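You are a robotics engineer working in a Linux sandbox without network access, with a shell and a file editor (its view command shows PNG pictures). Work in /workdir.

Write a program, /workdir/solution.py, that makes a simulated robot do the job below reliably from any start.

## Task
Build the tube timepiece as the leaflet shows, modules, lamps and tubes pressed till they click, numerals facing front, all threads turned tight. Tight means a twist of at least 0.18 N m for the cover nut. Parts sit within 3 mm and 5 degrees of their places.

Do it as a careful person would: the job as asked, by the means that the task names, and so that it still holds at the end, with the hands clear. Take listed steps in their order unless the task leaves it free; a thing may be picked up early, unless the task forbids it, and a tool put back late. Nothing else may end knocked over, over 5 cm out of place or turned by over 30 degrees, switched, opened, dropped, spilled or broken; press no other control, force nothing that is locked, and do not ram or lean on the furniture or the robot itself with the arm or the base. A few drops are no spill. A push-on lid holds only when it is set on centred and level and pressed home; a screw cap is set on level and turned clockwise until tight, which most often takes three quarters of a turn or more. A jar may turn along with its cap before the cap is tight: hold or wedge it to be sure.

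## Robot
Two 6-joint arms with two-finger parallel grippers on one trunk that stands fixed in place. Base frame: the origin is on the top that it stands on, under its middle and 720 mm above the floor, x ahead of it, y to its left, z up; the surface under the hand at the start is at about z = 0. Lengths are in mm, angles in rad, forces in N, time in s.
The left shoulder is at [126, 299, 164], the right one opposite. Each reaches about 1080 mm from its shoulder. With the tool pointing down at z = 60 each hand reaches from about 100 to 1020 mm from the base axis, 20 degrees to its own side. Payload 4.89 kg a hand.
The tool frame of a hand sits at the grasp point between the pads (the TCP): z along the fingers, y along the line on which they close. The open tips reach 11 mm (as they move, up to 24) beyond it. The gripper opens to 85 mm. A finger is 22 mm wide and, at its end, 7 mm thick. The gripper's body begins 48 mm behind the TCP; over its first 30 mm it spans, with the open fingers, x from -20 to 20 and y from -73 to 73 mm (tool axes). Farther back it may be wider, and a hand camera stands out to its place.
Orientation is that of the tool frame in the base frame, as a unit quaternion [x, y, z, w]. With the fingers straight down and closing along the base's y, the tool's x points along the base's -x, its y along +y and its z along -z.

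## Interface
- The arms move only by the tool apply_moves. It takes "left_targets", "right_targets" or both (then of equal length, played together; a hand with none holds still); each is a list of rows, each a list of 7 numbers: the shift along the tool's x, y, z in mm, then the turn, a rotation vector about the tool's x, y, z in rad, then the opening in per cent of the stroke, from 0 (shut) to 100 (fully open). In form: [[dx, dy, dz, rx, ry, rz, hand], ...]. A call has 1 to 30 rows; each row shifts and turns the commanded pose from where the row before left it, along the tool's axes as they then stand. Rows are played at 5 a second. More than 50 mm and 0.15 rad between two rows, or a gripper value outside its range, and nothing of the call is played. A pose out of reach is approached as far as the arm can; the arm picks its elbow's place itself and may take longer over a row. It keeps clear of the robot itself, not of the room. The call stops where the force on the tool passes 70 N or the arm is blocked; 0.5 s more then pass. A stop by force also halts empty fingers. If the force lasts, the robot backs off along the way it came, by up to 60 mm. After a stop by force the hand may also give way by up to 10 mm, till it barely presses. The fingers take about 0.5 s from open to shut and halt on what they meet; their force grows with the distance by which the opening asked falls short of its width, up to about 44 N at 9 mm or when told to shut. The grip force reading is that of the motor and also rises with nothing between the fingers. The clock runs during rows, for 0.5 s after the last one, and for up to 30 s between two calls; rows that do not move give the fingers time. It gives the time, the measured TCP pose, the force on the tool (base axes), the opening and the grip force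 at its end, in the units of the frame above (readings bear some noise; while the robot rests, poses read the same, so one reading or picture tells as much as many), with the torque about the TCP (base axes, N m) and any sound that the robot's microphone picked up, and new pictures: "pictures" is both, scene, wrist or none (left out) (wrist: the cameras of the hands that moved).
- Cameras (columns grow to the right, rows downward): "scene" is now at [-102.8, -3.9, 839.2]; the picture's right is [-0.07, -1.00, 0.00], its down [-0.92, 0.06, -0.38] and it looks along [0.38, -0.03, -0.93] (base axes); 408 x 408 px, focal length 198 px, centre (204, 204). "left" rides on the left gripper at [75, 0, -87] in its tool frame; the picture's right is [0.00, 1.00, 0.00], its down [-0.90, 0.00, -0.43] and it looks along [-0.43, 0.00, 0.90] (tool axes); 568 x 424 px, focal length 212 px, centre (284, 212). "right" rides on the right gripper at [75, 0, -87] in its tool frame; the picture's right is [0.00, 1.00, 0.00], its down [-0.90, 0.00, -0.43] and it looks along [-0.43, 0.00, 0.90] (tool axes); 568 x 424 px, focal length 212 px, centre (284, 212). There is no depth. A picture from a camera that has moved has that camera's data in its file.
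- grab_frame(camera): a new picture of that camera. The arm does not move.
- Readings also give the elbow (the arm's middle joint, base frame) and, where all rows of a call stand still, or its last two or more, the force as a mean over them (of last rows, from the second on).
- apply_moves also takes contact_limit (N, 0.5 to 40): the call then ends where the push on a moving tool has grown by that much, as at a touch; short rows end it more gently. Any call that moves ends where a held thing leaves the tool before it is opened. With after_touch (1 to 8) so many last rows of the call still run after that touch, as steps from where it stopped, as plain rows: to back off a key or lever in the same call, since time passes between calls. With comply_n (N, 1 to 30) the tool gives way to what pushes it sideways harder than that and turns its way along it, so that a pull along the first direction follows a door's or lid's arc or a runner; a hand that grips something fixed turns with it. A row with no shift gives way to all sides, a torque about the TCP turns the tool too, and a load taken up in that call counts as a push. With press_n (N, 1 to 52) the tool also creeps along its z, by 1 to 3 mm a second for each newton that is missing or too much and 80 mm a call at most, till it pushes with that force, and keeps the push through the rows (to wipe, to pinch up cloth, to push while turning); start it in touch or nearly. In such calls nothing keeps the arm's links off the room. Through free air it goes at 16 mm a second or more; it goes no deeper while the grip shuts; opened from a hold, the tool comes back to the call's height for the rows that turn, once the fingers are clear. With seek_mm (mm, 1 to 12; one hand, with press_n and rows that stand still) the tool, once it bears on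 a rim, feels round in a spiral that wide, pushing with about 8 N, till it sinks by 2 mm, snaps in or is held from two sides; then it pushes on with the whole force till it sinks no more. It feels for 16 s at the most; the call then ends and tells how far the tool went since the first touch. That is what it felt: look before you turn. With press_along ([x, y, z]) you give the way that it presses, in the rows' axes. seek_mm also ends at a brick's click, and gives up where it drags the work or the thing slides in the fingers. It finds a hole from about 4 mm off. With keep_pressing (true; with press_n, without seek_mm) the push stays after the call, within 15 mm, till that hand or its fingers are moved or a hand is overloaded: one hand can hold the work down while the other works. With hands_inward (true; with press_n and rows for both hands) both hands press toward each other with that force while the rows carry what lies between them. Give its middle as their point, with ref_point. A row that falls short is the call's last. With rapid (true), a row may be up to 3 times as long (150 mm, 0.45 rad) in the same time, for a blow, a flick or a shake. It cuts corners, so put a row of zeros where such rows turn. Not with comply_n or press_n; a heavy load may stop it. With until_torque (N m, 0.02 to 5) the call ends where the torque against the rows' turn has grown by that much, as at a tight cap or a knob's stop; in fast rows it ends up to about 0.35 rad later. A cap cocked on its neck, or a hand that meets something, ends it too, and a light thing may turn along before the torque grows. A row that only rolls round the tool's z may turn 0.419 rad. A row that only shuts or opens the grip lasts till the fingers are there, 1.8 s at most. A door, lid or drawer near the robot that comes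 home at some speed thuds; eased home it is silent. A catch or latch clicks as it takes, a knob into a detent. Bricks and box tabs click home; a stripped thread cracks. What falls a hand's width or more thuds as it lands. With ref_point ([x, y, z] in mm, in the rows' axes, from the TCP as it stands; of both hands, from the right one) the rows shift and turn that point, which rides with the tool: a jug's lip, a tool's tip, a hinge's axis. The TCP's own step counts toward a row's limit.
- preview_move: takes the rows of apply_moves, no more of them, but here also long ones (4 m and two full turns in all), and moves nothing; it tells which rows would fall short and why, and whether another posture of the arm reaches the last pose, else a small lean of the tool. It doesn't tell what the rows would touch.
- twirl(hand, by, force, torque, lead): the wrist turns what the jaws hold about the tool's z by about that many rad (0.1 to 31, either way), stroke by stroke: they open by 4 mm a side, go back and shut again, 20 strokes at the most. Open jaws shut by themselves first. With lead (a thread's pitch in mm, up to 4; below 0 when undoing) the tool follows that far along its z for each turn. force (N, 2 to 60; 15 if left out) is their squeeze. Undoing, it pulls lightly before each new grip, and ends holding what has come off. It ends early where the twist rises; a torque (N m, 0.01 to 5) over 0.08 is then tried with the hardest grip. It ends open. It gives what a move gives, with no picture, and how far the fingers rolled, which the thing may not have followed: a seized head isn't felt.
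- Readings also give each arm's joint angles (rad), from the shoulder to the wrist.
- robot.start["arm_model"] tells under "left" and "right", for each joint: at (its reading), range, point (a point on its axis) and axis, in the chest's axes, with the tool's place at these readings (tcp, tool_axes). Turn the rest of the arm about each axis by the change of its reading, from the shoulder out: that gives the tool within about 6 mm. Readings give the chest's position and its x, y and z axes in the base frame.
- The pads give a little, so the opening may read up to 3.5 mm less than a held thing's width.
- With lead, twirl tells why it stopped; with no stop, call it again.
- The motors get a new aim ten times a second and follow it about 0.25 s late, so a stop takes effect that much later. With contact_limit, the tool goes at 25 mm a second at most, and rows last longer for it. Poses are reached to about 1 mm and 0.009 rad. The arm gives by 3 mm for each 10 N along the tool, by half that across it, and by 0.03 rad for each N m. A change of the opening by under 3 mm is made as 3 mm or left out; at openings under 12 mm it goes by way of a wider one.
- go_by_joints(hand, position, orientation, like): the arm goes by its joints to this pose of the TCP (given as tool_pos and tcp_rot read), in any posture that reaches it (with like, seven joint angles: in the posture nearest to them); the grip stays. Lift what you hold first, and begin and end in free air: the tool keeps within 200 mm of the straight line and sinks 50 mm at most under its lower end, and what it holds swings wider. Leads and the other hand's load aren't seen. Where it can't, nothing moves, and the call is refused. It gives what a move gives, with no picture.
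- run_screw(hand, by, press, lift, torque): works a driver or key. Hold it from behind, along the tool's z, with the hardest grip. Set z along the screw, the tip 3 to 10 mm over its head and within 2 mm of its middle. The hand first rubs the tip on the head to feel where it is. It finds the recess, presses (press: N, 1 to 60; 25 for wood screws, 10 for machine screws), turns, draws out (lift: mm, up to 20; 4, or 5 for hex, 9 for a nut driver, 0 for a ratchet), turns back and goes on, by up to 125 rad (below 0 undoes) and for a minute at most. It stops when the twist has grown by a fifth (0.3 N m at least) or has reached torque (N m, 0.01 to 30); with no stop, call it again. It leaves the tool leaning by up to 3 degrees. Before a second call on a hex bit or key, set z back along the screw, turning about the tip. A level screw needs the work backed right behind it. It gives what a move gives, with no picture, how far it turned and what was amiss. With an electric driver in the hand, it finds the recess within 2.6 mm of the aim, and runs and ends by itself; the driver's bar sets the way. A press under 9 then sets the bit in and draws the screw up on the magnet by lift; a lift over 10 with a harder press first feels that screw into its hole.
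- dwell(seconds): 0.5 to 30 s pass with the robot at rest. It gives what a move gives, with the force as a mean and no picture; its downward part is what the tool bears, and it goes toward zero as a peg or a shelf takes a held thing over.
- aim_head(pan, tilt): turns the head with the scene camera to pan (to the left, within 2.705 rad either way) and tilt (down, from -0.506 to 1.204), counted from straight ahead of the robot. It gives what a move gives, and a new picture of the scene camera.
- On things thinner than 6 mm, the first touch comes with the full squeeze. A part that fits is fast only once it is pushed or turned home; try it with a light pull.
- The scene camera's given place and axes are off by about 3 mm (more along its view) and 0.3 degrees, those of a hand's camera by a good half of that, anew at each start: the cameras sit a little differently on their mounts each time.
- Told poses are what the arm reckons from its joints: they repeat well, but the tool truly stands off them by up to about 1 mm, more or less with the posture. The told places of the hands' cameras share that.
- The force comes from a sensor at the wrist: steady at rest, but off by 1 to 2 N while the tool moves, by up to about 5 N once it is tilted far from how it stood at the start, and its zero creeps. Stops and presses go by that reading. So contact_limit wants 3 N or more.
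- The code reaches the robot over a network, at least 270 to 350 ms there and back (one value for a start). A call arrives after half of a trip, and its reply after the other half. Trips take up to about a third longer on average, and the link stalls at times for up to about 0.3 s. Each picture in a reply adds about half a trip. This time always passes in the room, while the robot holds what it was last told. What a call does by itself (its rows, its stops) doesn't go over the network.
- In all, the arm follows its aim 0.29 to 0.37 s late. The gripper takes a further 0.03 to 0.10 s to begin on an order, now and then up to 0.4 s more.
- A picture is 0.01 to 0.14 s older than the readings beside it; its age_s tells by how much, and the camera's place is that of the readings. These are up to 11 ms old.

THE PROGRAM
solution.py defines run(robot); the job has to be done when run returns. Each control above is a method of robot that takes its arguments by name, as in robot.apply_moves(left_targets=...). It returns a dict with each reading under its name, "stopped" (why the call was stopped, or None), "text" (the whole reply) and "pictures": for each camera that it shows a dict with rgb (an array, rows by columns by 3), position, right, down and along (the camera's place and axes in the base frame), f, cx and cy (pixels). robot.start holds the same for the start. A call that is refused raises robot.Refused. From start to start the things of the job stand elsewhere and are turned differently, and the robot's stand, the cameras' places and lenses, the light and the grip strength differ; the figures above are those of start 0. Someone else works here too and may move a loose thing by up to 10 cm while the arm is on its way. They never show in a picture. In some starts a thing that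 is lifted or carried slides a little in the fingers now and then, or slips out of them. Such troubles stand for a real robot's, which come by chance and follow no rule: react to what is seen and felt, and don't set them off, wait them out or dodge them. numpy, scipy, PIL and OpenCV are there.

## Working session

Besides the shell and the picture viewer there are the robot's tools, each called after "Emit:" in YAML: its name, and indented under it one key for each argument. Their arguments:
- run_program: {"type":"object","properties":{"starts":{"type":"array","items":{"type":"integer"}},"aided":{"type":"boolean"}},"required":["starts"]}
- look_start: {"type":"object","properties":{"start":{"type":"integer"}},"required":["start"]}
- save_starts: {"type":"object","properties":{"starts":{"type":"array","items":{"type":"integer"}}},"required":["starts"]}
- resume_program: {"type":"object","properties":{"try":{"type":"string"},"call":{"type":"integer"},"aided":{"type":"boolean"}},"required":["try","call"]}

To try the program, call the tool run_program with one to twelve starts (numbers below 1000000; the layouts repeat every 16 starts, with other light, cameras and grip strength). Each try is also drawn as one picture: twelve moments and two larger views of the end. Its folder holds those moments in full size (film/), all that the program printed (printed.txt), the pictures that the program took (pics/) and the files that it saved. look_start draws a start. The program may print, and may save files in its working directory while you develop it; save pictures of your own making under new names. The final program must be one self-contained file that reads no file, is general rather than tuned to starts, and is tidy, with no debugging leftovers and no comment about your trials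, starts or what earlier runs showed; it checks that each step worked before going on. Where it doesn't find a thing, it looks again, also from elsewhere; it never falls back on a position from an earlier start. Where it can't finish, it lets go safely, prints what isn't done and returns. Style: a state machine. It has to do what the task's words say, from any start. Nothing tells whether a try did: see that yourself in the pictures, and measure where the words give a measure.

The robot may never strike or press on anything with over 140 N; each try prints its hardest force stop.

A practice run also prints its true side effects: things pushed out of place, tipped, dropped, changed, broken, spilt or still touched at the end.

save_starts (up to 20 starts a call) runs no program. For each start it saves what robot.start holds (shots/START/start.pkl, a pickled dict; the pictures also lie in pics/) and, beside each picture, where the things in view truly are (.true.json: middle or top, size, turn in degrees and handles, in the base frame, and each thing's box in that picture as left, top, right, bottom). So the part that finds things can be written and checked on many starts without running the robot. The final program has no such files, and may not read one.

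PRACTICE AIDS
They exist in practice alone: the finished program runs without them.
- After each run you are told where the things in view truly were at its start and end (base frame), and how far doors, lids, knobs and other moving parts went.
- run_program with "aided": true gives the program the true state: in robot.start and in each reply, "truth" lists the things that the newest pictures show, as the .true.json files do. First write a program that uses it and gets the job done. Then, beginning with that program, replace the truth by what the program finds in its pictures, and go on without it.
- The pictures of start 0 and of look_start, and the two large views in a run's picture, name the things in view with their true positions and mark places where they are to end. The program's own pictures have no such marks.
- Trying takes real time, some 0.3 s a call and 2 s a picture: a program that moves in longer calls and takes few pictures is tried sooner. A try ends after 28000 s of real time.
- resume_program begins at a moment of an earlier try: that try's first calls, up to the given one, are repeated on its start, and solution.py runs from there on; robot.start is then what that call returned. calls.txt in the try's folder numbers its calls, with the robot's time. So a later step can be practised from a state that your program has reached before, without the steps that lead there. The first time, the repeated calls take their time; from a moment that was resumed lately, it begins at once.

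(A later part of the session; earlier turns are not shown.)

View /workdir/view/s320.png

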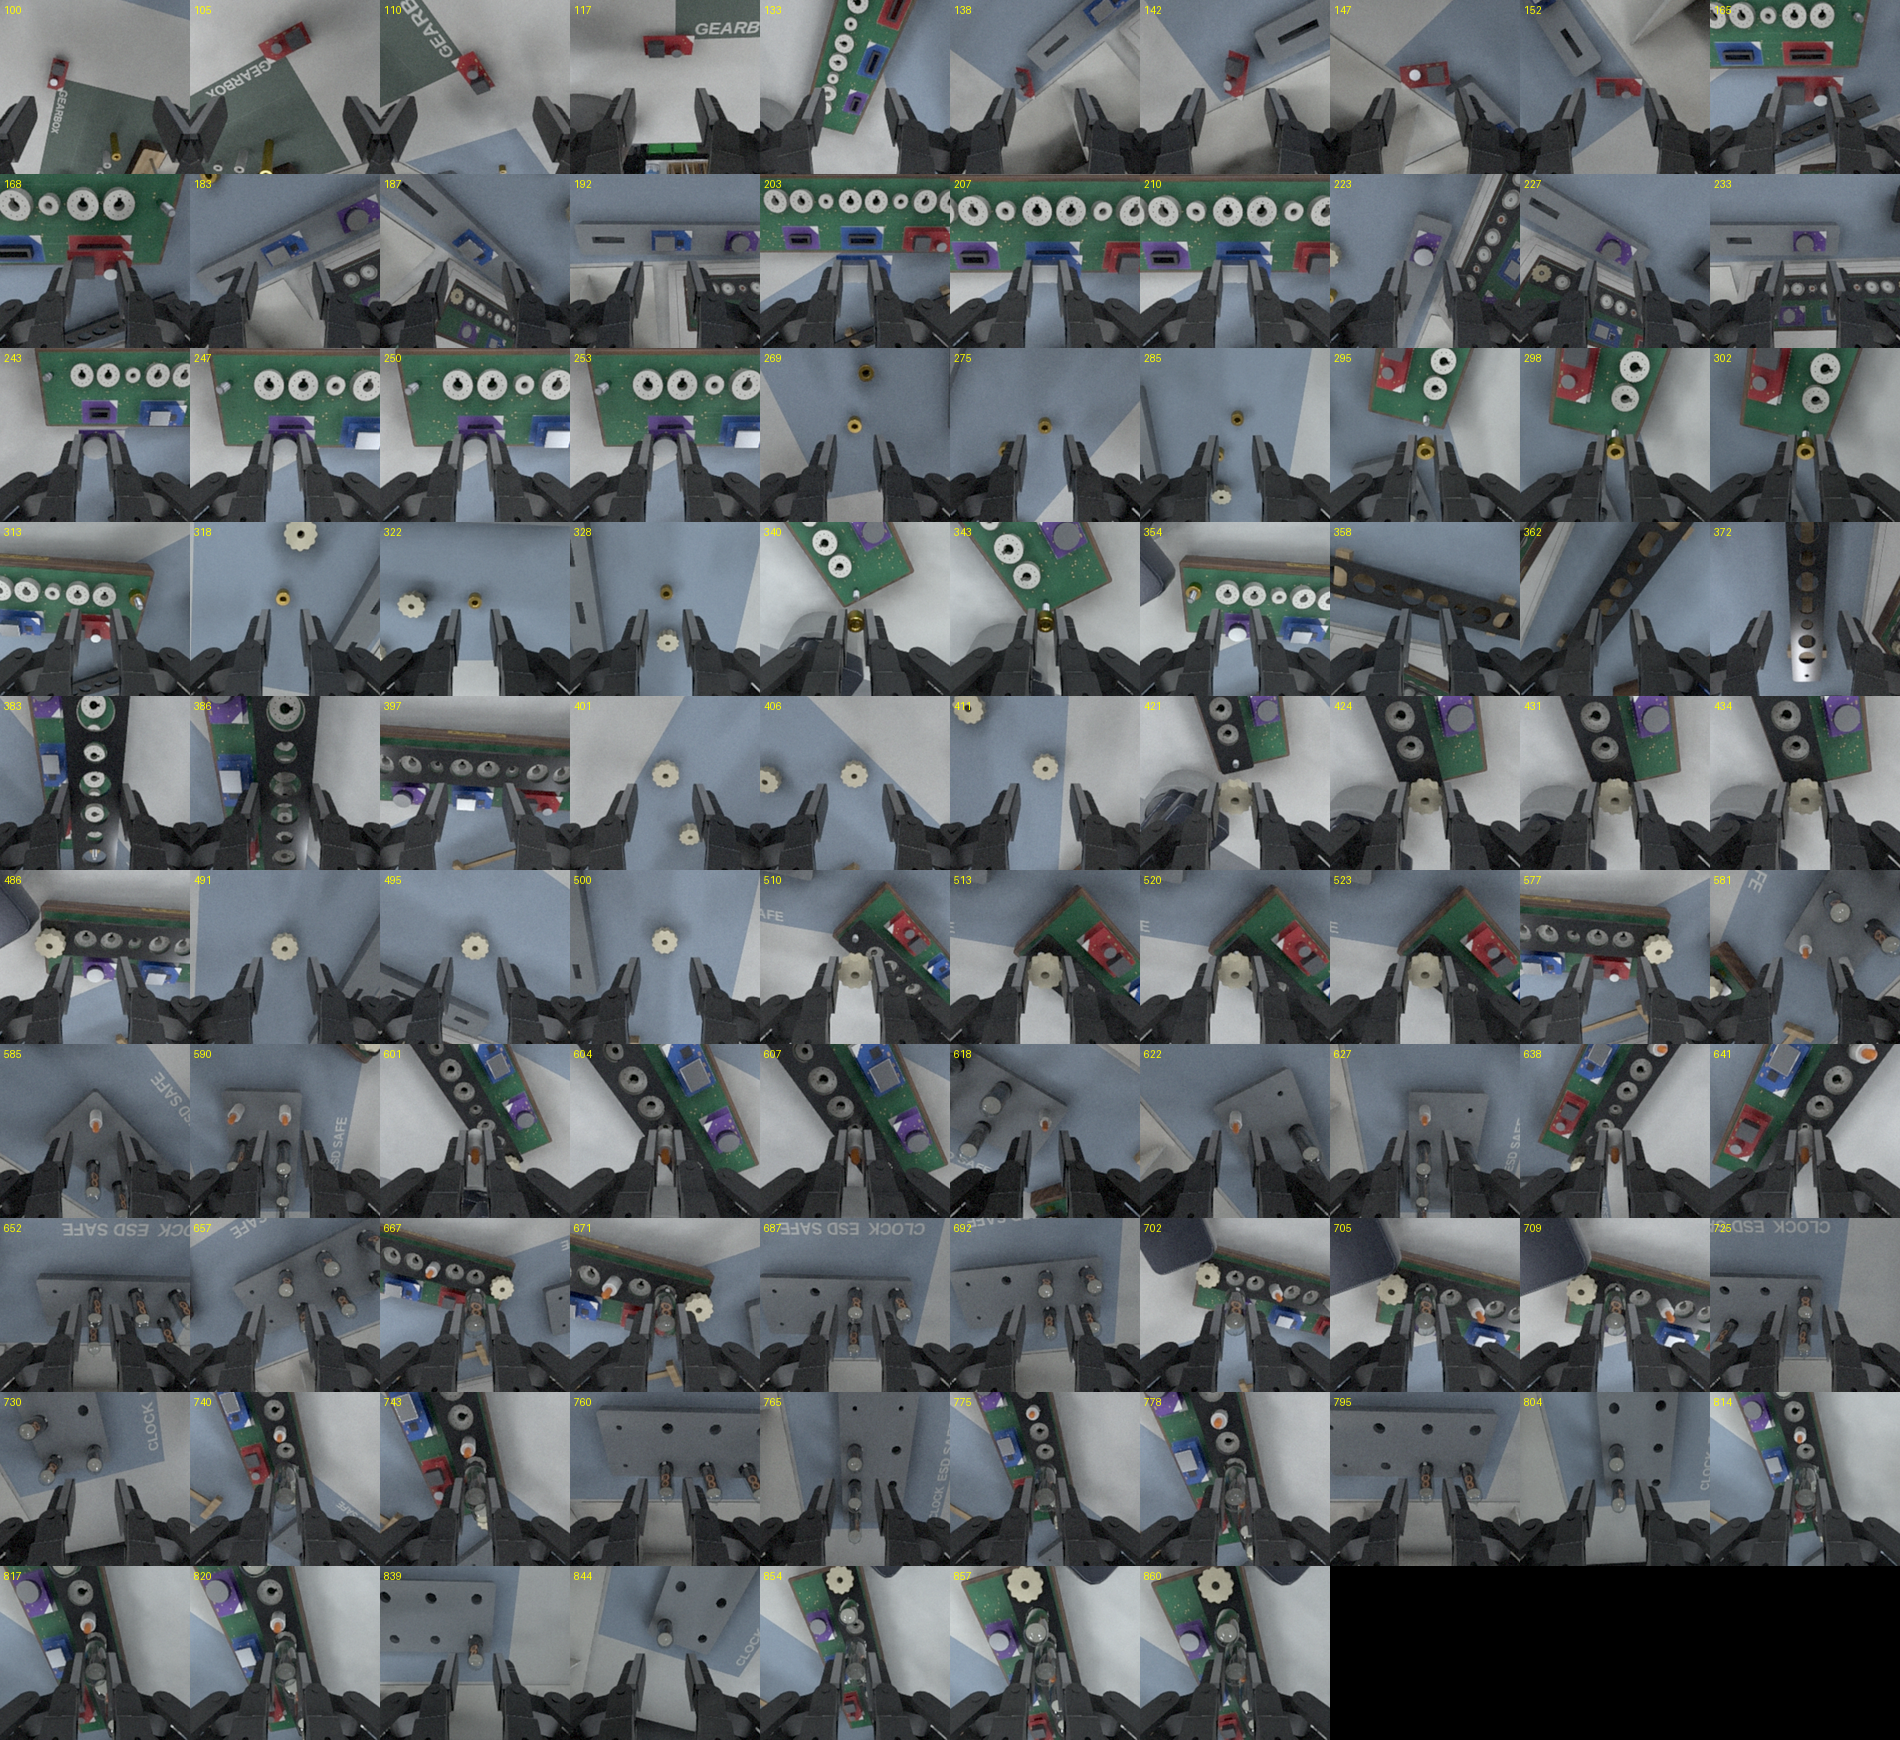

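View /workdir/view/s316.png

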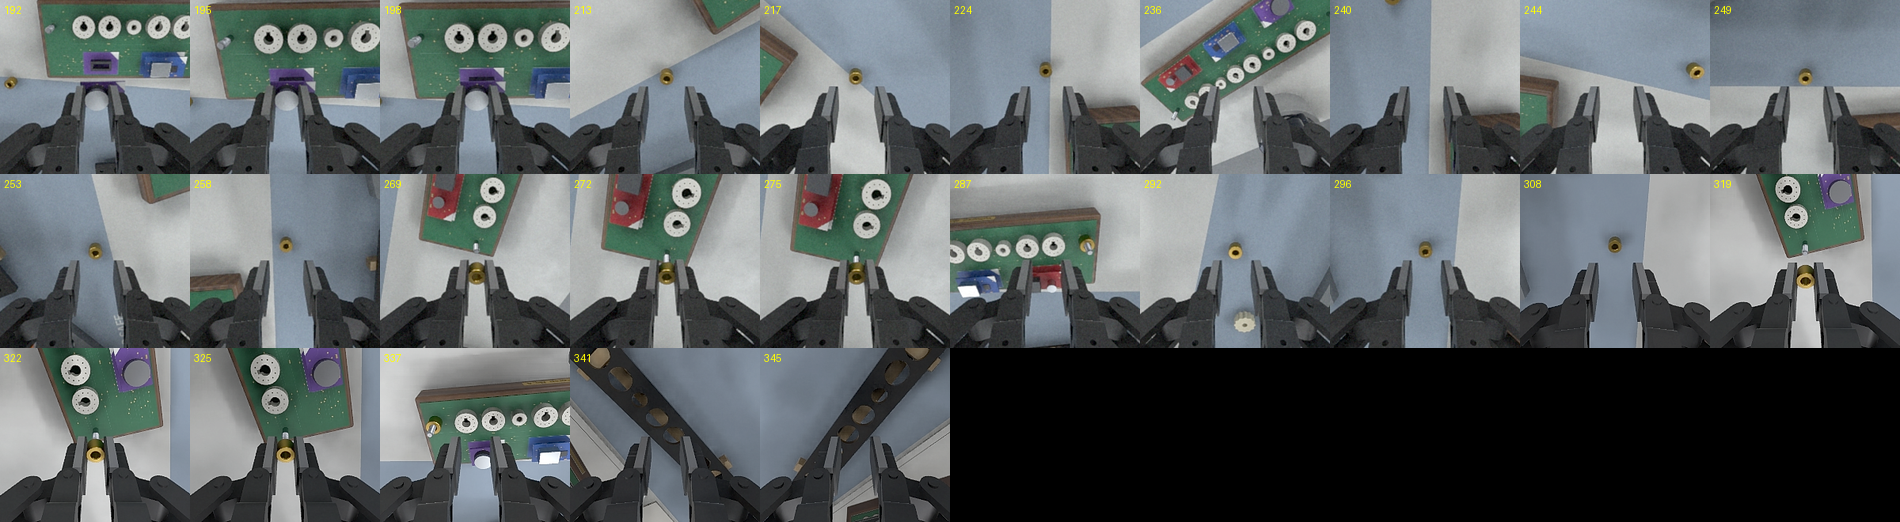

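View /workdir/view/s321.png

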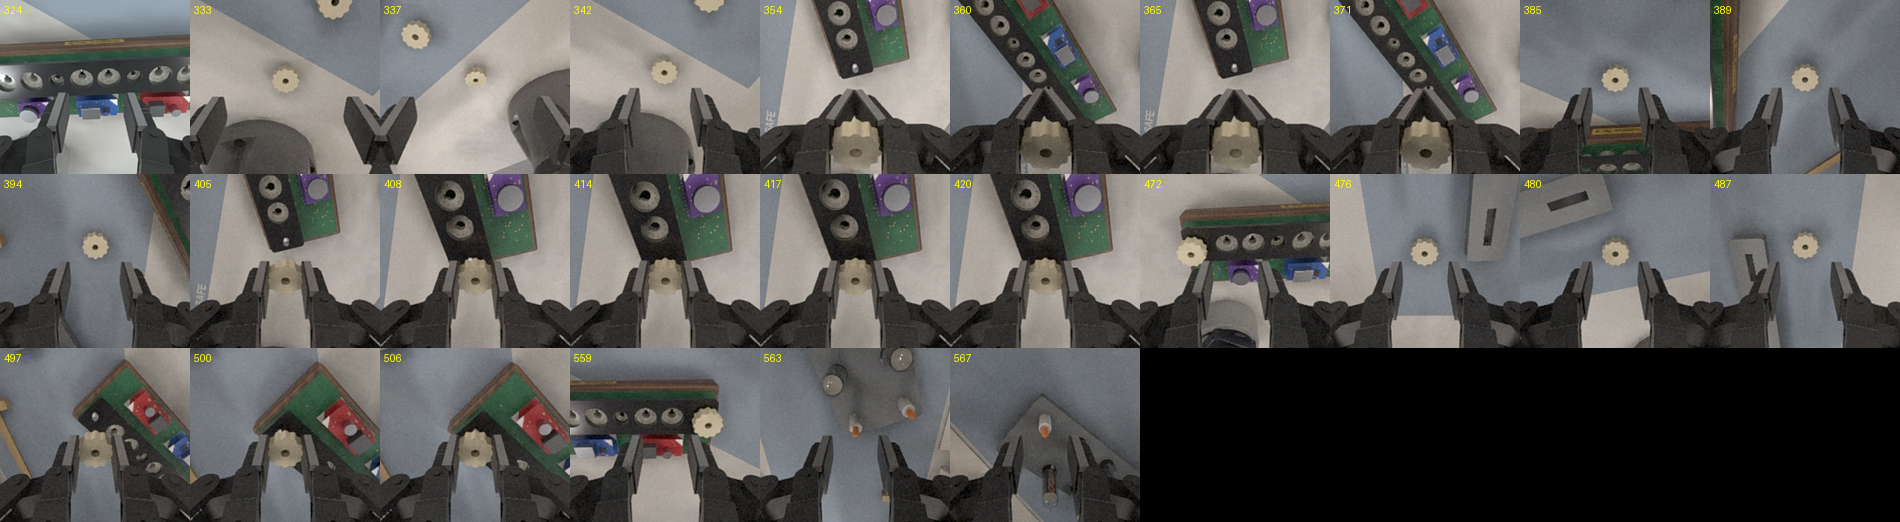

